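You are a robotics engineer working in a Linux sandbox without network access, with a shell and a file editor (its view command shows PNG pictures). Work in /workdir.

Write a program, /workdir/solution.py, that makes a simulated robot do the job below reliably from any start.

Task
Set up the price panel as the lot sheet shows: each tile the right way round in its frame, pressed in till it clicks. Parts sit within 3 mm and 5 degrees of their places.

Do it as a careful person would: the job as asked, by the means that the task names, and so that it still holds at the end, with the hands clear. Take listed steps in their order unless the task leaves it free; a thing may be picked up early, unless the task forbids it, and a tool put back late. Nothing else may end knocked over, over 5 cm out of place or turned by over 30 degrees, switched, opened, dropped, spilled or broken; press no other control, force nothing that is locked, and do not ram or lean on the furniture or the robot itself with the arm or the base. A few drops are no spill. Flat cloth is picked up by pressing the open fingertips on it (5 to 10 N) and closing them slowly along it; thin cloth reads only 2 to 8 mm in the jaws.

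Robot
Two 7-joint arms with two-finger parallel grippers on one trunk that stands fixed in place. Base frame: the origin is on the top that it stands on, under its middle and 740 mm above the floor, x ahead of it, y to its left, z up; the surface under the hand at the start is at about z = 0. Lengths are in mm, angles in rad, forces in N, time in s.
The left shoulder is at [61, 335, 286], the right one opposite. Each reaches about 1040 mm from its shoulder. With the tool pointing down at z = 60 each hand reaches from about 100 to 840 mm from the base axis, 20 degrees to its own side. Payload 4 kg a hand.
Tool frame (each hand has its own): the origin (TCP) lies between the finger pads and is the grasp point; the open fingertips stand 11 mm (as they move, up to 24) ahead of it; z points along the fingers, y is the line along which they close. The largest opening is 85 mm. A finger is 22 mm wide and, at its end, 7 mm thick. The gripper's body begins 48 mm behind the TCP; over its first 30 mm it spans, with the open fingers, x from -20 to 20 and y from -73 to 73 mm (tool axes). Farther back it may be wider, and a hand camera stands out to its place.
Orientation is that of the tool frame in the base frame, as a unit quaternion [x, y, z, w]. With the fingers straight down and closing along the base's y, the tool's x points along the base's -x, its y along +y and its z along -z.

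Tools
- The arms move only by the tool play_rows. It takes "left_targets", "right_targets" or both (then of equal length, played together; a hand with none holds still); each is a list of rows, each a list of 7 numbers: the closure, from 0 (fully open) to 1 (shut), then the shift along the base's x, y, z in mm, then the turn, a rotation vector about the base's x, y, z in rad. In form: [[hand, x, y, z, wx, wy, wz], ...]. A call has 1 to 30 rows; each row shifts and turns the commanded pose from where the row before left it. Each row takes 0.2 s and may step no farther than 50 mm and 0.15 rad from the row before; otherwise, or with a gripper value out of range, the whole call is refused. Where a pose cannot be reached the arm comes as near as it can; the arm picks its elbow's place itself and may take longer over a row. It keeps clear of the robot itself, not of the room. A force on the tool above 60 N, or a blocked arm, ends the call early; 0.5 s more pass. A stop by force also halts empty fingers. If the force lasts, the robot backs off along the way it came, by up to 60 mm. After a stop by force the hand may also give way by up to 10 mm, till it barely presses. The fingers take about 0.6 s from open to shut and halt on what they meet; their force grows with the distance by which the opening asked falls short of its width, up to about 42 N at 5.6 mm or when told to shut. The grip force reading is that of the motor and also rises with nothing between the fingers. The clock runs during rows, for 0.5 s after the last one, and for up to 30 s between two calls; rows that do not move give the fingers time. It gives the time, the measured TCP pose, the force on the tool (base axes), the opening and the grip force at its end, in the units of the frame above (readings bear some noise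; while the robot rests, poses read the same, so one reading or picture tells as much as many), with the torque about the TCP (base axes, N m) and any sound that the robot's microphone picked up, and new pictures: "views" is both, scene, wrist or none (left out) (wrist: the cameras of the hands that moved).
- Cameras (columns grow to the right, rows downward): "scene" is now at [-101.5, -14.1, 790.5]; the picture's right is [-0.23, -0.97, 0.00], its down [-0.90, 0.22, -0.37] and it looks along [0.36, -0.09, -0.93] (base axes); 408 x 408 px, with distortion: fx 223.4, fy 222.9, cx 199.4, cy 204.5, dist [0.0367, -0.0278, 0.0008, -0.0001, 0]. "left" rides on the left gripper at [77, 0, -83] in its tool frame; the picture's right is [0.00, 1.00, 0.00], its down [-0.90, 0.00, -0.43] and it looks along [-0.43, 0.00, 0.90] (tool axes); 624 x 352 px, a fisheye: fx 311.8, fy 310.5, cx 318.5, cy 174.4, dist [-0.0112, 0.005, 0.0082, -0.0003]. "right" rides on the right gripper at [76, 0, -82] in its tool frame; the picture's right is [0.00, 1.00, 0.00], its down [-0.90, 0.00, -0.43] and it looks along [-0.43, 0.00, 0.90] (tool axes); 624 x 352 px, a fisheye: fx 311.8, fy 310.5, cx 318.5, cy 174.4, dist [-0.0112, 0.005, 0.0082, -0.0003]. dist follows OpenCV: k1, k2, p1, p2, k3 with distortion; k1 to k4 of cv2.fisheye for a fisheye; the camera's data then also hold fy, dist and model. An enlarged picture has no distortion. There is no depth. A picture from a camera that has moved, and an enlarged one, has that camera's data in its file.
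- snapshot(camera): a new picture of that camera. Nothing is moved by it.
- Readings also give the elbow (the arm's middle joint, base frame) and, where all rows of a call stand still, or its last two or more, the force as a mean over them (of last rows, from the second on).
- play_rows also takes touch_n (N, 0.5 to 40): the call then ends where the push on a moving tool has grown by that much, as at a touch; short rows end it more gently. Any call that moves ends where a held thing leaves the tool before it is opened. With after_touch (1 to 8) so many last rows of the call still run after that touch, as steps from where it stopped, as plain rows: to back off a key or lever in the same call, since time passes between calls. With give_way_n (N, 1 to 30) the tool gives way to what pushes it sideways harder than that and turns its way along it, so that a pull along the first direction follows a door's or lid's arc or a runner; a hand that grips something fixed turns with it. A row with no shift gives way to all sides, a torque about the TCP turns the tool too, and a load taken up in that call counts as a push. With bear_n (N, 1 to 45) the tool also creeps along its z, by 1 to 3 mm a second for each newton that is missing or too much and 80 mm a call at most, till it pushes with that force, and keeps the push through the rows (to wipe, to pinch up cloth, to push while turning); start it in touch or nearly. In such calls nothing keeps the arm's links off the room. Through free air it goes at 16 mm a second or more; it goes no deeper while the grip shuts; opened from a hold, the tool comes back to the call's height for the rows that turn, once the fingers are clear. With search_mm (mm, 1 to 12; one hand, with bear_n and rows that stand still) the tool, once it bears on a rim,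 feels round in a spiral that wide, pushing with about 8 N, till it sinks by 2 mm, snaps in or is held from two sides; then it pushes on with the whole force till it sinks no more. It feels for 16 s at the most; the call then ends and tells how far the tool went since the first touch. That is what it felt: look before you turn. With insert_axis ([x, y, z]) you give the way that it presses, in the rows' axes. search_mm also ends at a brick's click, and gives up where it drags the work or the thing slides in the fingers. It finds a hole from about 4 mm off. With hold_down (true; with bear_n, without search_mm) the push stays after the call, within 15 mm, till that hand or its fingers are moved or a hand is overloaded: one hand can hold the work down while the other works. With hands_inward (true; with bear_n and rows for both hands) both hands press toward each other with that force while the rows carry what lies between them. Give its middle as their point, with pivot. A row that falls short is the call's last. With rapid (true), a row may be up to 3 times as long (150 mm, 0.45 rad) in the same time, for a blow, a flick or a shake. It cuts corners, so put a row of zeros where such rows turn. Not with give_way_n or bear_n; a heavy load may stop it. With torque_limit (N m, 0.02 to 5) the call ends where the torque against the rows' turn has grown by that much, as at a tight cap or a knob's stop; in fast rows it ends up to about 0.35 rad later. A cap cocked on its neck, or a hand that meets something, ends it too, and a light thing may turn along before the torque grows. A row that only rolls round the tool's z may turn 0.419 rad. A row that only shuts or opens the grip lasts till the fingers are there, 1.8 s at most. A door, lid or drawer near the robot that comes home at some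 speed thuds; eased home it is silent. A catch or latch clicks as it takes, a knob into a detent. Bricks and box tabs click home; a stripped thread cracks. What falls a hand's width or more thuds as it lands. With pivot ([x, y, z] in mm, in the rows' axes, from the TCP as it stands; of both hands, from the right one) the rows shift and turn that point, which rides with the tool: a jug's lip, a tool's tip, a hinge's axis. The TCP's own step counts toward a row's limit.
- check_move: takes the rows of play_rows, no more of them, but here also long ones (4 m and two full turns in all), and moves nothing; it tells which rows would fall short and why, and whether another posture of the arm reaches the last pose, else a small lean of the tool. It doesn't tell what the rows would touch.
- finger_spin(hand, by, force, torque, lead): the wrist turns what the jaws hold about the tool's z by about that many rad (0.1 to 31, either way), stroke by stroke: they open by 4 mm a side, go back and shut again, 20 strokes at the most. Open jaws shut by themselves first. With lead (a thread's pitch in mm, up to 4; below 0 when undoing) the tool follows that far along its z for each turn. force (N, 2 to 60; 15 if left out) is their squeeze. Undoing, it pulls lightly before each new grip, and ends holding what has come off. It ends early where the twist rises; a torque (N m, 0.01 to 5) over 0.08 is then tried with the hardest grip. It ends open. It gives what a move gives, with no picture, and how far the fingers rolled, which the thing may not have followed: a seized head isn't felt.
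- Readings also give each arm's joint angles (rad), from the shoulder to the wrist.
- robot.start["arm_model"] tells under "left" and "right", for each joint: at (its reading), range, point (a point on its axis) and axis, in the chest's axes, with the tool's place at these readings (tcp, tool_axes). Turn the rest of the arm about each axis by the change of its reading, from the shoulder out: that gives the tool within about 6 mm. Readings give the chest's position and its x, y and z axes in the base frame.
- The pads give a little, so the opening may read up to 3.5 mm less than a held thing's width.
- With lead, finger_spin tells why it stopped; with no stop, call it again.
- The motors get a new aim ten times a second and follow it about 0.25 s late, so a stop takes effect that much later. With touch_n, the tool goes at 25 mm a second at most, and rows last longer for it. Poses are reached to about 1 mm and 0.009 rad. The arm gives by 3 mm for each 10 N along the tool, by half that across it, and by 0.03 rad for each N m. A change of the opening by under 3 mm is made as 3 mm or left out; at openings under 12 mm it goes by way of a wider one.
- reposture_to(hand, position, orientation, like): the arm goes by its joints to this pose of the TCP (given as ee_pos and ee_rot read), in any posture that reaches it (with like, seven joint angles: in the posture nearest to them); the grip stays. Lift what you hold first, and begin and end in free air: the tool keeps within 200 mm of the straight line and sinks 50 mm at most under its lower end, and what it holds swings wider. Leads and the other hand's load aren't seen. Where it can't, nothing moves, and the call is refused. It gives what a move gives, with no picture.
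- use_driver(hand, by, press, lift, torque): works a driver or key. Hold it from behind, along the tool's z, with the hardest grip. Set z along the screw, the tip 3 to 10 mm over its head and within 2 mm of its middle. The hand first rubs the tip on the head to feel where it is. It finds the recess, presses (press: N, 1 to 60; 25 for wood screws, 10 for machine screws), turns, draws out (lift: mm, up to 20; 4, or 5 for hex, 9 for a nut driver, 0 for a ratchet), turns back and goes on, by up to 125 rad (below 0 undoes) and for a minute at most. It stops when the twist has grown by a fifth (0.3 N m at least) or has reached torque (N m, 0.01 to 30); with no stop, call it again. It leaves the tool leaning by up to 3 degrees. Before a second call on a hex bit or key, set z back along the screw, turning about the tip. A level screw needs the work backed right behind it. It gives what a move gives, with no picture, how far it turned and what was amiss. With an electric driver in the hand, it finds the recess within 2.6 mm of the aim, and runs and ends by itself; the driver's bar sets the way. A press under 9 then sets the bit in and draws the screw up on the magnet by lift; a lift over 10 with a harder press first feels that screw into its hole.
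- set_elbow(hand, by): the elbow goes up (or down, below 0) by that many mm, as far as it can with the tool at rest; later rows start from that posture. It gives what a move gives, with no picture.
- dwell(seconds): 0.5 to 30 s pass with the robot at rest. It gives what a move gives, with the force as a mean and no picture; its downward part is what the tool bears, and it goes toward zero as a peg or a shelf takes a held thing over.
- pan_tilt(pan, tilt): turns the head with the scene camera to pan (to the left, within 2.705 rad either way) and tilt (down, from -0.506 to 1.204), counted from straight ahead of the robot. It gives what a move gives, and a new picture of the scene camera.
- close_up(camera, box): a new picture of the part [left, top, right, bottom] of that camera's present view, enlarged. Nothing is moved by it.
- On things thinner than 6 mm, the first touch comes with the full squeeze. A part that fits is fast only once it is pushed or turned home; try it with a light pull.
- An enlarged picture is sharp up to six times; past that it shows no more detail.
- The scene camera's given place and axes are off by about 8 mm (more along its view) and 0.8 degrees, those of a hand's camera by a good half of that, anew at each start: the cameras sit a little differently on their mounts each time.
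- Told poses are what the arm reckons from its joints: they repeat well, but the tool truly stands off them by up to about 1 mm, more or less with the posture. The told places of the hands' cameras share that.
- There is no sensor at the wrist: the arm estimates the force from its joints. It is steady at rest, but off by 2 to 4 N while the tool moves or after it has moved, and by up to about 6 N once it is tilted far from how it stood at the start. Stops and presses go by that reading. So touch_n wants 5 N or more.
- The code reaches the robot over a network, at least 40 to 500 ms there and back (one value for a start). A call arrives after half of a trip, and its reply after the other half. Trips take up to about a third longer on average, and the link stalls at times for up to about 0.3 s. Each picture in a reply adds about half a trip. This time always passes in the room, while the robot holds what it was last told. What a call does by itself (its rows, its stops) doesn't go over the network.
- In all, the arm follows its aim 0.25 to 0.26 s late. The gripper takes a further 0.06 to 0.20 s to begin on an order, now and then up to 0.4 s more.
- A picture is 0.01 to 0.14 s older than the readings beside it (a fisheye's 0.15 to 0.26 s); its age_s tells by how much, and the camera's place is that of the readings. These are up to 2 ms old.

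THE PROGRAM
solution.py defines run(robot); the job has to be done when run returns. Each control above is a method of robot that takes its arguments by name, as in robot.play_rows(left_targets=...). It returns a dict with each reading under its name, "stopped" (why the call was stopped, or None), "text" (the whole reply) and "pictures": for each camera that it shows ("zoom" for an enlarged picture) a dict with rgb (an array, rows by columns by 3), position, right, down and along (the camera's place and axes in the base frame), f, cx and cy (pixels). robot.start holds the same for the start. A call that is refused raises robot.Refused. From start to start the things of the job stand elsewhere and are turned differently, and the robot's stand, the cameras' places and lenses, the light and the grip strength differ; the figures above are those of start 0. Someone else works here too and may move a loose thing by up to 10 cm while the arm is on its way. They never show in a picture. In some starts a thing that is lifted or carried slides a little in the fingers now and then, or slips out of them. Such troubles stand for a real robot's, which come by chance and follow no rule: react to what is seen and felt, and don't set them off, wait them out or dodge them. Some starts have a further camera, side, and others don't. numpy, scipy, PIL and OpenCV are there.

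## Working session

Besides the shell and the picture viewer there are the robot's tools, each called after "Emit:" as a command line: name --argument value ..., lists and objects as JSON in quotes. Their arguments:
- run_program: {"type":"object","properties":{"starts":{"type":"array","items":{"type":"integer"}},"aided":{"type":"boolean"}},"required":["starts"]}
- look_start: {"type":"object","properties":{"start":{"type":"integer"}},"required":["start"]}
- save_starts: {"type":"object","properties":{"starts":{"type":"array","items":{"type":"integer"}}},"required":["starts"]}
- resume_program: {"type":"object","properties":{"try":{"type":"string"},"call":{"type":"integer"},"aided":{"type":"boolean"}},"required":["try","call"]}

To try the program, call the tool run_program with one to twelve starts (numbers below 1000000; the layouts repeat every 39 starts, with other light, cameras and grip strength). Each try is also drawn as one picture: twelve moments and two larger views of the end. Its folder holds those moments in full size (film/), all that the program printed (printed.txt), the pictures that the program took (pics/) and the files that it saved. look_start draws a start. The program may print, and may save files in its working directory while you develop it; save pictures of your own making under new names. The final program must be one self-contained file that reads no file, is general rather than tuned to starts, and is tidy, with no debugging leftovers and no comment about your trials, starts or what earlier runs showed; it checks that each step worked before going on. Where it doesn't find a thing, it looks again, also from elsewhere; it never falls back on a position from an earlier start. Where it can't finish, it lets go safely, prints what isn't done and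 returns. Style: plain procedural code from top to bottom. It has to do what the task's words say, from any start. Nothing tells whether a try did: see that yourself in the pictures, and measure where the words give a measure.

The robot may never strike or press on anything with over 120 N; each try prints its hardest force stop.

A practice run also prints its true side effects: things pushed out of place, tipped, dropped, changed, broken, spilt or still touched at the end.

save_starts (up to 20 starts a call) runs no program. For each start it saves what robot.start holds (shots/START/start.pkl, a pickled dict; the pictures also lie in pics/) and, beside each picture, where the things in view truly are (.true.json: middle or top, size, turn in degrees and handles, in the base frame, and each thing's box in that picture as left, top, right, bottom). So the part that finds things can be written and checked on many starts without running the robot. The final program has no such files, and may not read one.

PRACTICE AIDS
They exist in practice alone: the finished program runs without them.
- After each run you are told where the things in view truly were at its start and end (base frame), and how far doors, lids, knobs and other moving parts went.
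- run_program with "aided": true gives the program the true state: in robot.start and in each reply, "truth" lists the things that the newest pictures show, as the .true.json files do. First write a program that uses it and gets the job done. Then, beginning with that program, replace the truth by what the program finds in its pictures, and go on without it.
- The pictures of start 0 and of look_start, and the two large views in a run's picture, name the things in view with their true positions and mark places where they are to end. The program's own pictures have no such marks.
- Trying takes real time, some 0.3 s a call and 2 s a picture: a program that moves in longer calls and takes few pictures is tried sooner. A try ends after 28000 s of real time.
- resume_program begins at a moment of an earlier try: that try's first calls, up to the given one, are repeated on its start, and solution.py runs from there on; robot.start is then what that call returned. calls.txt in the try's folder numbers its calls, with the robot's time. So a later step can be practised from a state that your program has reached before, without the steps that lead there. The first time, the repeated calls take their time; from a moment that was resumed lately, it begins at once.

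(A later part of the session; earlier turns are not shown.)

Emit:
run_program --starts '[0,10,27,8]' --aided true

```text
start 0: the program ran to its end; ended at 83 s after 31 calls; force stops 0; side effects: none; picture: runs/010_start0/film.png
truly, at the start (base frame, mm): price panel middle [297.0, -178.0, 6.0], turned -87.0 degrees; hake tile middle [245.0, 72.0, 6.0], turned -84.0 degrees; grade tile middle [477.0, -464.0, 6.0], turned -127.0 degrees; northern zone tile middle [298.0, 349.0, 6.0], turned -154.0 degrees; wild caught tile middle [413.0, 23.0, 6.0], turned 1.0 degrees; line caught tile middle [430.0, 120.0, 6.0], turned -142.0 degrees; fresh tile middle [321.0, 113.0, 6.0], turned -80.0 degrees; number one tile middle [287.0, -438.0, 6.0], turned -112.0 degrees; number two tile middle [134.0, -575.0, 6.0], turned 58.0 degrees; number nine tile middle [223.0, -361.0, 6.0], turned 33.0 degrees; number five tile middle [42.0, -220.0, 6.0], turned -21.0 degrees; unit tile middle [386.0, -385.0, 6.0], turned -77.0 degrees; lot sheet middle [621.0, -25.0, 133.0], turned -92.0 degrees; sea bass tile middle [175.0, 90.0, 6.0], turned -90.0 degrees; number three tile middle [265.0, -520.0, 6.0], turned -91.0 degrees; number seven tile middle [180.0, -440.0, 6.0], turned -88.0 degrees
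truly, at the end (base frame, mm): price panel middle [297.0, -178.0, 6.0], turned -87.0 degrees; hake tile middle [245.0, 72.0, 6.0], turned -84.0 degrees; grade tile middle [477.0, -464.0, 6.0], turned -127.0 degrees; northern zone tile middle [298.0, 349.0, 6.0], turned -154.0 degrees; wild caught tile middle [413.0, 23.0, 6.0], turned 1.0 degrees; line caught tile middle [430.0, 120.0, 6.0], turned -142.0 degrees; fresh tile middle [321.0, 113.0, 6.0], turned -80.0 degrees; number one tile middle [287.0, -438.0, 6.0], turned -112.0 degrees; number two tile middle [134.0, -575.0, 6.0], turned 58.0 degrees; number nine tile middle [223.0, -361.0, 6.0], turned 33.0 degrees; number five tile middle [42.0, -220.0, 6.0], turned -21.0 degrees; unit tile middle [386.0, -385.0, 6.0], turned -77.0 degrees; number seven tile middle [180.0, -440.0, 6.0], turned -88.0 degrees; sea bass tile middle [175.0, 90.0, 6.0], turned -90.0 degrees; number three tile middle [265.0, -520.0, 6.0], turned -91.0 degrees
[v1]    path right 2
  look left at [ 302. -179.    8.] cost 1.3 t=12.3
[v2]  look left at [ 299. -176.    8.] cost 1.9 t=16.4
[v3]  look left at [ 296. -178.    8.] cost 2.1 t=22.7
[v4]  mount left [-0.046  1.358 -2.353  0.007 -0.003 -0.004 -1.546 -1.554  0.003  0.041] [0.36, 0.46, 0.54]
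    path right 2
  look right at [ 298. -177.    8.] cost 1.4 t=36.4
[v5]  look right at [ 297. -177.    8.] cost 2.1 t=42.9
[v6]  look right at [ 289. -178.    8.] cost 2.0 t=49.5
[v7]  mount right [  1.758  -0.014 -13.686  -0.004  -0.006   0.003  -5.371  -5.178  -0.      0.253] [0.51, 0.49, 0.65]
  look right at [ 302. -183.    8.] cost 3.0 t=61.8
[v8]  mount right [  0.655   1.051 -13.764  -0.001  -0.003   0.003   7.911   0.463  -0.004   0.249] [0.47, 0.68, 0.56]
  look right at [ 295. -170.    8.] cost 2.8 t=67.2
[v9]  mount right [  0.398   1.088 -13.721   0.001  -0.003   0.008  -7.792   0.471  -0.003   0.277] [0.64, 0.61, 0.56]
  look right at [ 296. -186.    8.] cost 4.5 t=72.7
[v10]  mount right [  0.347   1.899 -14.13    0.002  -0.004   0.011  -8.598   8.204  -0.008   0.268] [0.52, 0.59, 0.62]
  look right at [ 289. -187.    8.] cost 6.0 t=82.0
[v11]  mount right [  0.815   2.292 -14.251   0.003  -0.004   0.01    0.419  -8.965  -0.011   0.266] [0.56, 0.59, 0.89]
Not done: nothing is set up: the right camera could not be calibrated on the panel
t 82.0

start 10: the program ran to its end; ended at 74 s after 32 calls; force stops 0; side effects: none; picture: runs/010_start10/film.png
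truly, at the start (base frame, mm): price panel middle [400.0, 68.0, 6.0], turned -89.0 degrees; hake tile middle [723.0, 50.0, 6.0], turned 177.0 degrees; grade tile middle [179.0, -244.0, 6.0], turned 116.0 degrees; northern zone tile middle [982.0, 9.0, 6.0], turned -71.0 degrees; wild caught tile middle [632.0, -104.0, 6.0], turned -138.0 degrees; line caught tile middle [833.0, -146.0, 6.0], turned 47.0 degrees; fresh tile middle [605.0, -10.0, 6.0], turned 168.0 degrees; number one tile middle [173.0, -6.0, 6.0], turned 72.0 degrees; number two tile middle [183.0, 217.0, 6.0], turned 93.0 degrees; number nine tile middle [243.0, 25.0, 6.0], turned -177.0 degrees; number five tile middle [227.0, 152.0, 6.0], turned -174.0 degrees; unit tile middle [287.0, -114.0, 6.0], turned -23.0 degrees; lot sheet middle [518.0, -294.0, 133.0], turned 178.0 degrees; sea bass tile middle [690.0, 125.0, 6.0], turned -180.0 degrees; number seven tile middle [160.0, 120.0, 6.0], turned -178.0 degrees
truly, at the end (base frame, mm): price panel middle [400.0, 68.0, 6.0], turned -89.0 degrees; hake tile middle [723.0, 50.0, 6.0], turned 177.0 degrees; grade tile middle [179.0, -244.0, 6.0], turned 116.0 degrees; northern zone tile middle [982.0, 9.0, 6.0], turned -71.0 degrees; wild caught tile middle [632.0, -104.0, 6.0], turned -138.0 degrees; line caught tile middle [833.0, -146.0, 6.0], turned 47.0 degrees; fresh tile middle [605.0, -10.0, 6.0], turned 168.0 degrees; number one tile middle [173.0, -6.0, 6.0], turned 72.0 degrees; number two tile middle [183.0, 217.0, 6.0], turned 93.0 degrees; number nine tile middle [243.0, 25.0, 6.0], turned -177.0 degrees; number five tile middle [227.0, 152.0, 6.0], turned -174.0 degrees; unit tile middle [287.0, -114.0, 6.0], turned -23.0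 degrees; lot sheet middle [518.0, -294.0, 133.0], turned 178.0 degrees; sea bass tile middle [690.0, 125.0, 6.0], turned -180.0 degrees; number seven tile middle [160.0, 120.0, 6.0], turned -178.0 degrees; number three tile middle [80.0, 35.0, 6.0], turned 179.0 degrees
[v1][v2]  look left at [400.  62.   8.] cost 1.4 t=12.1
[v3]  look left at [402.  63.   8.] cost 1.8 t=16.0
[v4]  look left at [402.  69.   8.] cost 2.3 t=22.5
[v5]  mount left [ 1.906 -2.131 -1.426  0.     0.006 -0.008 -2.443  2.364  0.006  0.201] [0.43, 0.48, 0.57]
  look right at [399.  67.   8.] cost 1.2 t=32.7
[v6]  look right at [397.  63.   8.] cost 2.1 t=36.2
[v7]  look right at [395.  71.   8.] cost 2.2 t=43.4
[v8]  mount right [ 2.9    3.481 -1.89  -0.     0.005  0.008  3.015  0.955 -0.004  0.181] [0.44, 0.64, 0.55]
  look right at [400.  71.   8.] cost 2.7 t=51.9
[v9]  mount right [ 2.231  3.472 -2.065 -0.002  0.006  0.011 -2.915 -4.982 -0.004  0.19 ] [0.57, 0.46, 0.62]
  look right at [405.  64.   8.] cost 4.2 t=59.4
[v10]  mount right [ 1.64   2.123 -2.248 -0.006  0.008  0.009  4.574 -1.634 -0.002  0.209] [0.45, 0.63, 0.4]
  look right at [402.  72.   8.] cost 4.0 t=65.7
[v11]  mount right [ 1.7    2.404 -2.409 -0.005  0.008  0.012 -0.774  0.992 -0.002  0.21 ] [0.65, 0.41, 0.76]
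  look right at [399.  66.   8.] cost 4.5 t=73.8
[v12]  mount right [ 1.471  2.249 -2.725 -0.005  0.009  0.012 -1.933 -0.535 -0.003  0.229] [0.38, 0.71, 0.64]
Not done: nothing is set up: the right camera could not be calibrated on the panel
t 73.8

start 27: the program ran to its end; ended at 86 s after 30 calls; force stops 0; side effects: none; picture: runs/010_start27/film.png
truly, at the start (base frame, mm): price panel middle [248.0, 13.0, 6.0], turned -129.0 degrees; hake tile middle [392.0, 241.0, 6.0], turned -137.0 degrees; grade tile middle [149.0, -241.0, 6.0], turned -159.0 degrees; northern zone tile middle [653.0, 409.0, 6.0], turned 133.0 degrees; wild caught tile middle [523.0, -21.0, 6.0], turned 146.0 degrees; line caught tile middle [584.0, 155.0, 6.0], turned -139.0 degrees; fresh tile middle [455.0, 182.0, 6.0], turned -107.0 degrees; number one tile middle [9.0, -137.0, 6.0], turned -9.0 degrees; number two tile middle [-133.0, -269.0, 6.0], turned -139.0 degrees; number nine tile middle [56.0, 92.0, 6.0], turned -101.0 degrees; number five tile middle [-69.0, 137.0, 6.0], turned -99.0 degrees; unit tile middle [121.0, -160.0, 6.0], turned -100.0 degrees; central zone tile middle [449.0, 414.0, 6.0], turned -137.0 degrees; lot sheet middle [381.0, -286.0, 133.0], turned -130.0 degrees; sea bass tile middle [329.0, 294.0, 6.0], turned -135.0 degrees
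truly, at the end (base frame, mm): price panel middle [248.0, 13.0, 6.0], turned -129.0 degrees; hake tile middle [392.0, 241.0, 6.0], turned -137.0 degrees; grade tile middle [149.0, -241.0, 6.0], turned -159.0 degrees; northern zone tile middle [653.0, 409.0, 6.0], turned 133.0 degrees; wild caught tile middle [523.0, -21.0, 6.0], turned 146.0 degrees; line caught tile middle [584.0, 155.0, 6.0], turned -139.0 degrees; fresh tile middle [455.0, 182.0, 6.0], turned -107.0 degrees; number one tile middle [9.0, -137.0, 6.0], turned -9.0 degrees; number two tile middle [-133.0, -269.0, 6.0], turned -139.0 degrees; number nine tile middle [56.0, 92.0, 6.0], turned -101.0 degrees; number five tile middle [-69.0, 137.0, 6.0], turned -99.0 degrees; unit tile middle [121.0, -160.0, 6.0], turned -100.0 degrees; lot sheet middle [381.0, -286.0, 133.0], turned -130.0 degrees; number seven tile middle [-42.0, -85.0, 6.0], turned -133.0 degrees; number three tile middle [-39.0, -202.0, 6.0], turned -136.0 degrees; sea bass tile middle [329.0, 294.0, 6.0], turned -135.0 degrees
[v1][v2][v3][v4]    path right 2
  look left at [251.   9.   8.] cost 1.4 t=30.6
[v5]  look left at [246.  12.   8.] cost 1.9 t=35.8
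[v6]  look left at [251.  19.   8.] cost 2.4 t=43.7
[v7]  mount left [-0.266 -3.381 10.528  0.004 -0.002 -0.    -4.014  3.676 -0.004  0.09 ] [0.78, 0.71, 1.0]
  look left at [243.  14.   8.] cost 3.1 t=53.0
[v8]  mount left [-0.029 -3.086 10.805  0.005 -0.001 -0.006  6.862  2.826  0.007  0.146] [0.55, 0.6, 2.91]
    path left 2
  look left at [250.  22.   8.] cost 3.8 t=62.5
[v9]  mount left [-3.179 -1.338 10.654  0.01   0.003 -0.004 -5.741  0.868  0.007  0.167] [2.23, 0.8, 0.53]
  look left at [244.  10.   8.] cost 4.0 t=76.0
[v10]  mount left [-2.058 -0.756 10.027  0.011  0.    -0.005  1.118 -5.654  0.002  0.122] [0.61, 0.73, 1.08]
  look left at [253.  11.   8.] cost 4.5 t=85.8
[v11]  mount left [-1.079 -3.925 10.579  0.005 -0.003  0.004 -1.097 -3.434 -0.001  0.099] [0.68, 0.52, 0.54]
Not done: nothing is set up: the left camera could not be calibrated on the panel
t 85.8

start 8: the program ran to its end; ended at 67 s after 26 calls; force stops 0; side effects: none; picture: runs/010_start8/film.png
truly, at the start (base frame, mm): price panel middle [275.0, -110.0, 6.0], turned -90.0 degrees; hake tile middle [252.0, 129.0, 6.0], turned -98.0 degrees; grade tile middle [392.0, -286.0, 6.0], turned -66.0 degrees; northern zone tile middle [232.0, 295.0, 6.0], turned -85.0 degrees; wild caught tile middle [402.0, 129.0, 6.0], turned 150.0 degrees; line caught tile middle [340.0, 311.0, 6.0], turned 132.0 degrees; fresh tile middle [315.0, 158.0, 6.0], turned -84.0 degrees; number one tile middle [341.0, -365.0, 6.0], turned 39.0 degrees; number nine tile middle [275.0, -321.0, 6.0], turned 17.0 degrees; number five tile middle [90.0, -232.0, 6.0], turned 34.0 degrees; unit tile middle [465.0, -274.0, 6.0], turned 106.0 degrees; lot sheet middle [617.0, -21.0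, 133.0], turned -92.0 degrees; sea bass tile middle [175.0, 140.0, 6.0], turned -90.0 degrees; central zone tile middle [175.0, 310.0, 6.0], turned -93.0 degrees; number three tile middle [265.0, -470.0, 6.0], turned -91.0 degrees; number seven tile middle [180.0, -390.0, 6.0], turned -88.0 degrees
truly, at the end (base frame, mm): price panel middle [275.0, -110.0, 6.0], turned -90.0 degrees; hake tile middle [252.0, 129.0, 6.0], turned -98.0 degrees; grade tile middle [392.0, -286.0, 6.0], turned -66.0 degrees; northern zone tile middle [232.0, 295.0, 6.0], turned -85.0 degrees; wild caught tile middle [402.0, 129.0, 6.0], turned 150.0 degrees; line caught tile middle [340.0, 311.0, 6.0], turned 132.0 degrees; fresh tile middle [315.0, 158.0, 6.0], turned -84.0 degrees; number one tile middle [341.0, -365.0, 6.0], turned 39.0 degrees; number two tile middle [34.0, -438.0, 6.0], turned -117.0 degrees; number nine tile middle [275.0, -321.0, 6.0], turned 17.0 degrees; number five tile middle [90.0, -232.0, 6.0], turned 34.0 degrees; unit tile middle [465.0, -274.0, 6.0], turned 106.0 degrees; lot sheet middle [617.0, -21.0, 133.0], turned -92.0 degrees; number seven tile middle [180.0, -390.0, 6.0], turned -88.0 degrees; number three tile middle [265.0, -470.0, 6.0], turned -91.0 degrees; sea bass tile middle [175.0, 140.0, 6.0], turned -90.0 degrees
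[v1]    path right 2
    off posture right [0.   0.   0.   0.4  0.   1.5  2.45] [-0.3   0.01 -0.31  0.39  0.01  1.5   2.45]
  look left at [ 274. -112.    8.] cost 1.3 t=14.0
[v2]    off posture right [0.   0.   0.   0.4  0.   1.5  2.45] [-0.3   0.01 -0.31  0.39  0.01  1.5   2.45]
  look left at [ 274. -110.    8.] cost 1.9 t=21.4
[v3]    off posture right [0.   0.   0.   0.4  0.   1.5  2.45] [-0.3   0.01 -0.31  0.39  0.01  1.5   2.45]
  look left at [ 276. -109.    8.] cost 2.2 t=30.9
[v4]  mount left [-1.259  1.744  4.849  0.007  0.002 -0.006  2.091  1.528  0.007  0.246] [0.45, 0.53, 0.63]
    off posture right [0.   0.   0.   0.4  0.   1.5  2.45] [-0.3   0.01 -0.31  0.39  0.01  1.5   2.45]
  look left at [ 273. -108.    8.] cost 2.6 t=42.4
[v5]  mount left [-1.013  1.351  4.639  0.006  0.001 -0.003 -1.596  2.434  0.     0.245] [0.55, 0.64, 0.63]
    off posture right [0.   0.   0.   0.4  0.   1.5  2.45] [-0.3   0.01 -0.31  0.39  0.01  1.5   2.45]
  look left at [ 272. -112.    8.] cost 3.9 t=48.6
[v6]  mount left [ 0.334 -1.039  4.41  -0.001 -0.003 -0.    -0.676 -2.887 -0.002  0.228] [0.64, 0.62, 0.65]
    off posture right [0.   0.   0.   0.4  0.   1.5  2.45] [-0.3   0.01 -0.31  0.39  0.01  1.5   2.45]
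  look left at [ 277. -111.    8.] cost 4.3 t=55.9
[v7]  mount left [-0.259 -0.43   3.877  0.001  0.001 -0.004  2.592 -0.432  0.002  0.273] [0.63, 0.61, 0.65]
    off posture right [0.   0.   0.   0.4  0.   1.5  2.45] [-0.3   0.01 -0.31  0.39  0.01  1.5   2.45]
  look left at [ 275. -108.    8.] cost 5.4 t=66.8
[v8]  mount left [-0.225 -0.247  3.81   0.001  0.    -0.003 -1.569 -1.11   0.004  0.231] [0.61, 0.67, 0.57]
Not done: nothing is set up: the left camera could not be calibrated on the panel
t 66.8
```

```bash
cd /workdir && ls dev dev/parts runs && wc -l dev/parts/*
```

```text
dev:
base.py
build.sh
faces8.pkl
kin.py
maps.py
mkfaces.py
mkpanel.py
mkprints.py
off.py
panel8.npy
parts
sheet8.npy
sheetq.npy
tplan.py
truth.py
tvis.py
views.py
vis.py

dev/parts:
00_head.py
10_geom.py
20_vision.py
30_arms.py
40_look.py
50_plan.py
60_job.py
80_dev.py
90_prints.py

runs:
002_start1
004_start0
005_start0
006_start0
007_start0
008_start0
008_start10
009_start10
010_start0
010_start10
010_start27
010_start8
   45 dev/parts/00_head.py
   58 dev/parts/10_geom.py
  345 dev/parts/20_vision.py
  372 dev/parts/30_arms.py
  309 dev/parts/40_look.py
  110 dev/parts/50_plan.py
  299 dev/parts/60_job.py
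   19 dev/parts/80_dev.py
  145 dev/parts/90_prints.py
 1702 total
```

```bash
cd /workdir && cat dev/parts/00* dev/parts/10* dev/parts/20*
```

```text
"""Set up the price panel as the lot sheet shows.

The hand cameras are calibrated on the panel, the lot sheet is read, and the tiles are found by
their print. Each tile is then picked up, measured in the jaws against its frame, set in and
pressed home. Lengths are in mm, angles in rad; a pose is a 4 x 4 matrix in the base frame.
"""
import base64
from functools import lru_cache
from types import SimpleNamespace

import cv2
import numpy as np
from scipy import ndimage
from scipy.spatial.transform import Rotation

HANDS = ("left", "right")

# Tiles: width, height and colour of the face. A tile's pose is that of the middle of its face.
TILE_THICKNESS = 11.0
TILES = {
    "MERLUZA": (164, 34, "black"), "LUBINA": (164, 34, "black"), "EUR/kg": (54, 46, "black"),
    "EXTRA": (46, 34, "green"),
    **{word: (105, 24, "white") for word in ("FAO 27", "FAO 34", "SALVAJE", "ANZUELO", "FRESCO")},
    **{digit: (30, 46, "yellow") for digit in "123579"},
}

# The panel: its pose is that of the middle of its floor. Frames: x, y, width, height.
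PANEL_SIZE = (250, 236)
PANEL_FLOOR = 8.0
RIM_TOP = 11.0
SEATED_TOP = PANEL_FLOOR + TILE_THICKNESS
FRAMES = [
    (-29, 68, 164, 34), (88, 68, 46, 34),
    (-58.5, 21, 105, 24), (58.5, 21, 105, 24), (-58.5, -21, 105, 24), (58.5, -21, 105, 24),
    (-96, -76, 30, 46), (-58, -76, 30, 46), (-6, -76, 30, 46), (32, -76, 30, 46), (84, -76, 54, 46),
]

# The lot sheet leans on a stand and bears an enlarged picture of the finished panel.
SHEET_SIZE = (420, 193, 265)
SHEET_LEAN = np.radians(60)
SHEET_PICTURE_AT = (-62, -27, 123)
SHEET_PICTURE_SCALE = 1.079

CARRY_HEIGHT = 43.0
PRINT_PX_PER_MM = 3
# ---------------------------------------------------------------- geometry

def make_pose(position=(0, 0, 0), turn=(0, 0, 0)):
    pose = np.eye(4)
    pose[:3, :3] = Rotation.from_rotvec(turn).as_matrix()
    pose[:3, 3] = position
    return pose


def flat_pose(x, y, z, yaw):
    return make_pose((x, y, z), (0, 0, yaw))


def yaw_of(pose):
    return np.arctan2(pose[1, 0], pose[0, 0])


def shifted(pose, by):
    return make_pose(by) @ pose


def carry(pose, points):
    """Points given in a pose's frame (or in that of each of several poses), in the outer frame."""
    shift = pose[:3, 3] if pose.ndim == 2 else pose[:, None, :3, 3]
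    return np.asarray(points, float) @ pose[..., :3, :3].swapaxes(-1, -2) + shift


def pose_step(start, end):
    """The shift and the rotation vector, in base axes, that lead from one pose to another."""
    turn = Rotation.from_matrix(end[:3, :3] @ start[:3, :3].T).as_rotvec()
    return end[:3, 3] - start[:3, 3], turn


def corners(width, height):
    return np.array([[-1, 1, 0], [1, 1, 0], [1, -1, 0], [-1, -1, 0]]) * [width / 2, height / 2, 0]


def raster(width, height, px_per_mm=1.0):
    """The points of a face, laid out like the pixels of a picture of it."""
    xs = (np.arange(round(width * px_per_mm)) + 0.5) / px_per_mm - width / 2
    ys = height / 2 - (np.arange(round(height * px_per_mm)) + 0.5) / px_per_mm
    x, y = np.meshgrid(xs, ys)
    return np.stack([x, y, np.zeros_like(x)], -1)


def solve(residuals, sigmas, tolerance, rounds=6):
    """Robust least squares for small corrections that are expected to lie within sigmas."""
    sigmas = np.asarray(sigmas, float)
    x = np.zeros(len(sigmas))
    for _ in range(rounds):
        error = residuals(x * sigmas)
        jacobian = np.stack([(residuals((x + 1e-3 * unit) * sigmas) - error) / 1e-3
                             for unit in np.eye(len(x))], 1)
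        spread = max(tolerance, 1.5 * np.median(np.abs(error)))
        weight = min(1.0, 60 / len(error)) / (spread ** 2 + error ** 2) / (1 + (error / spread / 3) ** 2)
        x -= np.linalg.solve(jacobian.T @ (weight[:, None] * jacobian) + np.eye(len(x)),
                             jacobian.T @ (weight * error) + x)
    return x * sigmas, residuals(x * sigmas)
# ---------------------------------------------------------------- pictures

def make_view(picture, mount):
    """A picture with its camera's pose, corrected by the calibrated mount."""
    pose = make_pose(picture["position"])
    axes = np.array([picture["right"], picture["down"], picture["along"]]).T
    pose[:3, :3] = Rotation.from_matrix(axes).as_matrix()
    rgb = np.asarray(picture["rgb"], np.float32)
    fisheye = picture["dist"] if picture.get("model") == "fisheye" else None
    return SimpleNamespace(
        pose=pose @ mount, rgb=rgb, grey=rgb[..., :2].mean(2), size=np.array(rgb.shape[1::-1]),
        focal=np.array([picture["f"], picture.get("fy", picture["f"])]), fisheye=fisheye,
        centre=np.array([picture["cx"], picture["cy"]]) - (0.5 if fisheye is None else 0.7))


def project(view, points):
    local = (points - view.pose[:3, 3]) @ view.pose[:3, :3]
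    if view.fisheye is None:
        return view.centre + view.focal * local[..., :2] / np.maximum(local[..., 2:], 1e-3)
    radius = np.hypot(local[..., 0], local[..., 1]) + 1e-9
    angle = np.arctan2(radius, local[..., 2])
    bent = angle * np.polyval([*view.fisheye[::-1], 1], angle ** 2)
    return view.centre + view.focal * local[..., :2] * (bent / radius)[..., None]


def in_picture(view, pixels, border=2):
    return ((pixels > border) & (pixels < view.size - 1 - border)).all(-1)


def sample(image, pixels):
    pixels = np.clip(pixels, -9, 9999).astype(np.float32)
    return cv2.remap(image, pixels[..., 0], pixels[..., 1], cv2.INTER_CUBIC)


def px_per_mm(view, pose):
    """How finely the view resolves a face at this pose, in its worse direction."""
    pixels = project(view, carry(pose, [[0, 0, 0], [1, 0, 0], [0, 1, 0]]))
    return np.linalg.svd(pixels[1:] - pixels[0], compute_uv=False)[1]


# ---------------------------------------------------------------- prints and their edges

@lru_cache(maxsize=None)
def print_mask(name):
    data = np.frombuffer(base64.b64decode(PRINTS[name]), np.uint8)
    return cv2.imdecode(data, cv2.IMREAD_GRAYSCALE).astype(np.float32) / 255


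@lru_cache(maxsize=None)
def template(name, blur=0.5):
    """A face at 1 px per mm, bright where it is light."""
    ink = cv2.GaussianBlur(print_mask(name), (0, 0), blur * PRINT_PX_PER_MM)
    ink = cv2.resize(ink, None, fx=1 / PRINT_PX_PER_MM, fy=1 / PRINT_PX_PER_MM,
                     interpolation=cv2.INTER_AREA)
    return 1 - ink if name in TILES and TILES[name][2] in ("white", "yellow") else ink


@lru_cache(maxsize=None)
def print_edges(name):
    """Points on the edges of a print, with normals that point to the lighter side."""
    ink = cv2.GaussianBlur(print_mask(name), (0, 0), 1.0)
    down, right = np.gradient(ink)
    rows, columns = np.nonzero((np.abs(ink - 0.5) < 0.2) & (np.hypot(down, right) > 0.25))
    pick = np.random.default_rng(0).permutation(len(rows))[:500 if name in TILES else 1200]
    at = rows[pick], columns[pick]
    slope = np.stack([right[at], -down[at], np.zeros(len(pick))], 1)
    steepness = np.linalg.norm(slope, axis=1, keepdims=True)
    normals = slope / steepness
    points = raster(*np.array(ink.shape[::-1]) / PRINT_PX_PER_MM, PRINT_PX_PER_MM)[at]
    points += normals * (0.5 - ink[at])[:, None] / steepness / PRINT_PX_PER_MM
    dark_ink = name in TILES and TILES[name][2] in ("white", "yellow")
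    return points, -normals if dark_ink else normals


def border_edges(width, height, spacing=2.0):
    """Points on the border of a rectangle, with outward normals."""
    points, normals = [], []
    ring = corners(width, height)
    for start, end in zip(ring, np.roll(ring, -1, 0)):
        length = np.linalg.norm(end - start)
        along = (end - start) / length
        steps = np.arange(3, length - 3, spacing)[:, None]
        points.append(start + steps * along)
        normals.append(np.tile([-along[1], along[0], 0], (len(steps), 1)))
    return np.vstack(points), np.vstack(normals)


def panel_edges(view, pose, filled=()):
    """The panel's outline as seen from the view, and the lettering that no tile covers."""
    points, normals = print_edges("panel")
    bare = np.ones(len(points), bool)
    for x, y, width, height in filled:
        bare &= (np.abs(points[:, :2] - [x, y]) > [width / 2, height / 2]).any(1)
    border, outward = border_edges(*PANEL_SIZE)
    eye = carry(np.linalg.inv(pose), view.pose[:3, 3])
    border[((eye - border) * outward).sum(1) > 0, 2] = -PANEL_FLOOR
    return np.vstack([points[bare], border]), np.vstack([normals[bare], outward])


def sheet_edges():
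    """The outline, the heading and the light tiles in the sheet's picture of the panel."""
    points, normals = print_edges("panel")
    heading = points[:, 1] > 90
    parts = [(points[heading], normals[heading]), border_edges(*PANEL_SIZE)]
    for x, y, width, height in FRAMES:
        if all(kind[2] in ("white", "yellow") for kind in TILES.values() if kind[:2] == (width, height)):
            border, outward = border_edges(width, height, 4.0)
            parts.append((border + [x, y, 0], -outward))
    return np.vstack([p for p, _ in parts]) * SHEET_PICTURE_SCALE, np.vstack([n for _, n in parts])


def measure_edges(view, pose, edges, reach):
    """Finds the edges within reach of where the pose puts them.

    Returns a function of (view, pose) that gives their distances in mm, and the points found.
    """
    points, normals = edges
    steps = np.linspace(-reach, reach, 25)
    pixels = project(view, carry(pose, points[:, None] + steps[:, None] * normals[:, None]))
    slope = np.gradient(ndimage.gaussian_filter1d(sample(view.grey, pixels), 1.0, mode="nearest"), axis=1)
    best = np.argmax(slope * (1 - 0.4 * (steps / reach) ** 2), 1)
    row = np.arange(len(points))
    for _ in range(3):
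        best = np.clip(best, 1, 23)
        best += np.argmax([slope[row, best + k] for k in (-1, 0, 1)], 0) - 1
    found = (best > 1) & (best < 23) & in_picture(view, pixels).all(1)
    best = np.clip(best, 1, 23)
    before, peak, after = (slope[row, best + k] for k in (-1, 0, 1))
    found &= (peak >= before) & (peak >= after)
    found &= peak > max(0.3, 0.2 * np.percentile(peak[found], 75) if found.any() else 0)
    offset = steps[best] + reach / 12 * 0.5 * (before - after) / np.minimum(before - 2 * peak + after, -1e-6)
    points, normals, offset = points[found], normals[found], offset[found]
    spots = points + offset[:, None] * normals
    seen = project(view, carry(pose, spots))
    across = project(view, carry(pose, spots + 0.1 * normals)) - seen
    along = project(view, carry(pose, spots + 0.1 * np.cross(normals, [0, 0, 1]))) - seen
    gauge = along[:, ::-1] * [1, -1]
    gauge *= 0.1 / ((gauge * across).sum(1, keepdims=True) + 1e-12)

    def distances(other_view, other_pose):
        return ((project(other_view, carry(other_pose, points)) - seen) * gauge).sum(1)

    return distances, points


def fit_pose(view, pose, edges, sigmas, reaches=(2.5, 1.5, 1.0)):
    """Moves a face, by about sigmas at most in its own axes, till its edges meet the picture's.

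    Returns the pose and the points of the edges that agree with it.
    """
    guess, agreeing = pose, np.zeros((0, 3))
    pixel = 1 / px_per_mm(view, pose)
    for reach in reaches:
        distances, points = measure_edges(view, pose, edges, max(reach, 1.8 * pixel))
        if len(points) < 30:
            return guess, np.zeros((0, 3))
        # The last unknown is how much the light parts seem to swell.
        x, error = solve(lambda x: distances(view, guess @ make_pose(x[:3], x[3:6])) - x[6],
                         [*sigmas, 0.3], 0.05 + 0.1 * pixel)
        pose = guess @ make_pose(x[:3], x[3:6])
        agreeing = points[np.abs(error) < 0.25 + 0.35 * pixel]
    return pose, agreeing


def match(view, pose, pattern, search, scale=1.0):
    """The best correlation of a pattern with the picture near a pose, and the pose where it is."""
    height, width = pattern.shape
    pixels = project(view, carry(pose, raster(width + 2 * search, height + 2 * search) * scale))
    grey = cv2.GaussianBlur(view.grey, (0, 0), max(0.3, 0.4 * px_per_mm(view, pose)))
    scores = cv2.matchTemplate(sample(grey, pixels), pattern, cv2.TM_CCOEFF_NORMED)
    _, score, _, (column, row) = cv2.minMaxLoc(np.nan_to_num(scores))
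    pose = pose @ make_pose(((column - search) * scale, (search - row) * scale, 0))
    inside = in_picture(view, project(view, carry(pose, corners(width, height) * 0.9 * scale)), 0).all()
    return score * inside, pose


def read_face(view, pose, size, search=1, scale=1.0):
    """Which tile of this size the face at the pose is: name, score and lead over the next best."""
    blur = float(np.clip(round(1.4 / px_per_mm(view, pose)) / 2, 0.5, 2.0))
    scores = sorted((match(view, pose, template(name, blur)[2:-2, 2:-2], search, scale)[0], name)
                    for name, kind in TILES.items() if kind[:2] == tuple(size))
    return scores[-1][1], scores[-1][0], scores[-1][0] - (scores[-2][0] if len(scores) > 1 else 0)


# ---------------------------------------------------------------- finding things in a picture

def plan_view(view, height, step=2.0, radius=800):
    """The picture laid out on a level plane: colours, the plane's points and where it is seen."""
    eye = view.pose[:3, 3]
    radius = step * round(min(radius, 2.2 * (eye[2] - height)) / step)
    points = raster(2 * radius, 2 * radius, 1 / step) + [eye[0], eye[1], height]
    pixels = project(view, points)
    return sample(view.rgb, pixels), points, in_picture(view, pixels)


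def blobs(mask, least, most):
    count, labels, stats, _ = cv2.connectedComponentsWithStats(mask.astype(np.uint8), connectivity=4)
    for index in range(1, count):
        if least <= stats[index, cv2.CC_STAT_AREA] <= most:
            yield labels == index


def blue_patches(view, height):
    """The hulls, on a level plane, of the patches that have the panel's deep blue."""
    rgb, points, seen = plan_view(view, height, 3.0, 1000)
    red, green, blue = np.moveaxis(cv2.GaussianBlur(rgb, (0, 0), 0.7), -1, 0)
    mask = seen & (blue > 1.55 * np.maximum(red, green) + 8) & (green - red < 0.25 * (blue - red))
    mask = cv2.morphologyEx(mask.astype(np.uint8), cv2.MORPH_CLOSE, np.ones((3, 3), np.uint8))
    for blob in blobs(mask, 500, 60000):
        yield cv2.convexHull(points[blob][:, :2].astype(np.float32))


def blue_boards(view, mounting, scale):
    """Poses, in all four turns, at which a board of the panel's shape would fit a blue patch.

    mounting is the pose of the board's face over a spot on the table.
    """
    height = mounting[2, 3]
    for hull in blue_patches(view, height):
        if len(hull) < 4:
            continue
        quad = cv2.approxPolyN(hull, 4)[0][::-1]
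        seen = project(view, np.c_[quad, np.full(4, height)])
        pixel = 1 / px_per_mm(view, make_pose((*quad.mean(0), height)))
        for quarter in range(4):
            ring = np.roll(quad, quarter, 0)
            side = ring[1] - ring[0] + ring[2] - ring[3]
            spot = flat_pose(*ring.mean(0), 0, np.arctan2(side[1], side[0])) @ make_pose((*-mounting[:2, 3], 0))

            def face(x):
                return spot @ flat_pose(x[0], x[1], 0, x[2]) @ mounting

            def misfit(x):
                outline = project(view, carry(face(x), corners(*PANEL_SIZE) * scale))
                return (outline - np.roll(seen, quarter, 0)).ravel() * pixel

            x, error = solve(misfit, [100, 100, 0.7], 8.0)
            if np.median(np.abs(error)) < 18:
                yield face(x)


def find_board(view, mounting, scale, last):
    """Finds the panel, or the sheet's picture of it, by its heading. Returns the face's pose or None."""
    heading, to_heading = template("panel", 1.0)[3:26, 60:190], make_pose((0, 103.5 * scale, 0))
    best_score, best = 0.55, None
    for guess in [*blue_boards(view, mounting, scale), *([] if last is None else [last])]:
        for turn in (-0.08, -0.04, 0, 0.04, 0.08):
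            turned = guess.copy()
            turned[:3, :3] = make_pose(turn=(0, 0, turn))[:3, :3] @ guess[:3, :3]
            score, at = match(view, turned @ to_heading, heading, 22, scale)
            if score > best_score:
                best_score, best = score, at @ np.linalg.inv(to_heading)
    return best


PICTURE_ON_SHEET = make_pose(SHEET_PICTURE_AT, (SHEET_LEAN, 0, 0))

# How far a fit may shift and turn a face, in the face's own axes.
ON_TABLE = (6, 6, 0.01, 1e-4, 1e-4, 0.1)
LOOSELY_ON_TABLE = (8, 8, 8, 0.015, 0.015, 0.1)
ANY_WAY = (8, 8, 8, 0.2, 0.15, 0.1)


def fit_panel(view, pose, sigmas, filled=(), reaches=(2.5, 1.5, 1.0)):
    """The panel's pose from its edges, or None where too few of them agree."""
    pose, points = fit_pose(view, pose, panel_edges(view, pose, filled), sigmas, reaches)
    spread = np.linalg.eigvalsh(np.cov(points[:, :2].T)) ** 0.5 if len(points) > 130 else [0]
    return pose if min(spread) > 18 else None


def find_panel(view, last, sigmas=ON_TABLE, filled=()):
    pose = find_board(view, make_pose((0, 0, PANEL_FLOOR)), 1.0, last)
    if pose is None:
        return None
    border, outward = panel_edges(view, pose, filled)
    outline = np.abs(border[:, :2] / PANEL_SIZE).max(1) > 0.499
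    pose, _ = fit_pose(view, pose, (border[outline], outward[outline]), sigmas, (12, 6))
    return fit_panel(view, pose, sigmas, filled)


def find_sheet_picture(view, last):
    pose = find_board(view, PICTURE_ON_SHEET, SHEET_PICTURE_SCALE, last)
    if pose is None:
        return None
    pose, points = fit_pose(view, pose, sheet_edges(), (10, 10, 10, 0.04, 0.1, 0.1), (10, 6, 3, 2))
    return pose if len(points) > 500 else None


def tile_blobs(view):
    """Patches on the table that may be tiles: colour, middle, likely turns and extent."""
    rgb, points, seen = plan_view(view, TILE_THICKNESS, 2.0, 700)
    level = rgb.mean(2)
    plain = seen & (np.ptp(rgb, axis=2) < 0.25 * level) & (level > 50)
    if plain.sum() < 2000:
        return
    rgb = rgb / np.median(rgb[plain], 0)
    red, green, blue = np.moveaxis(rgb, -1, 0)
    level = rgb.mean(2)
    coarse = np.where(plain, level, 1.0)[::6, ::6]
    table = cv2.resize(ndimage.median_filter(coarse, 15), level.shape[::-1])
    yellow = (red > 1.5 * blue + 0.15) & (green > 1.3 * blue + 0.1)
    masks = {
        "yellow": yellow,
        "green": (green > 1.35 * red + 0.05) & (green > 1.1 * blue),
        "white": (rgb.min(2) > 1.2 * table) & ~yellow,
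        "black": rgb.max(2) < 0.55 * table,
    }
    for colour, mask in masks.items():
        mask = cv2.morphologyEx((mask & seen).astype(np.uint8), cv2.MORPH_CLOSE, np.ones((3, 3), np.uint8))
        areas = [w * h / 4 for w, h, kind in TILES.values() if kind == colour]
        for blob in blobs(mask, 0.25 * min(areas), 3.5 * max(areas)):
            (x, y), extent, angle = cv2.minAreaRect(points[blob][:, :2].astype(np.float32))
            if max(extent) < 260:
                yield colour, np.array([x, y]), np.radians(angle), extent


def fit_tile(view, name, pose, sigmas=ON_TABLE, reaches=(2.5, 1.5, 1.0)):
    """Refines a tile's pose and reads it there. Returns a record or None."""
    pose, points = fit_pose(view, pose, print_edges(name), sigmas, reaches)
    read, score, lead = read_face(view, pose, TILES[name][:2])
    if len(points) < 150 or score < 0.6:
        return None
    return SimpleNamespace(name=read, pose=pose, score=score, sure=score > 0.8 and lead > 0.08)


def best_of(tiles):
    return max(filter(None, tiles), key=lambda tile: tile.score, default=None)


def identify(view, colour, middle, angle, extent):
    """The tile that a patch shows, or None."""
    guesses = []
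    for name, (width, height, kind) in TILES.items():
        if kind != colour or max(extent) < 0.6 * max(width, height):
            continue
        search = int(np.clip(max(max(extent) - max(width, height), min(extent) - min(width, height)) / 2 + 7, 7, 45))
        pattern = template(name, 1.0)[1:-1, 1:-1]
        for quarter in range(4):
            if width > 100 and (extent[0] > extent[1]) == (quarter % 2 == 1):
                continue
            for turn in (-0.05, 0, 0.05) if width > 100 else (-0.2, 0, 0.2):
                pose = flat_pose(*middle, TILE_THICKNESS, angle + quarter * np.pi / 2 + turn)
                guesses.append((*match(view, pose, pattern, search), name))
    guesses.sort(key=lambda guess: -guess[0])
    return best_of(fit_tile(view, name, pose) for score, pose, name in guesses[:3] if score > 0.45)
```

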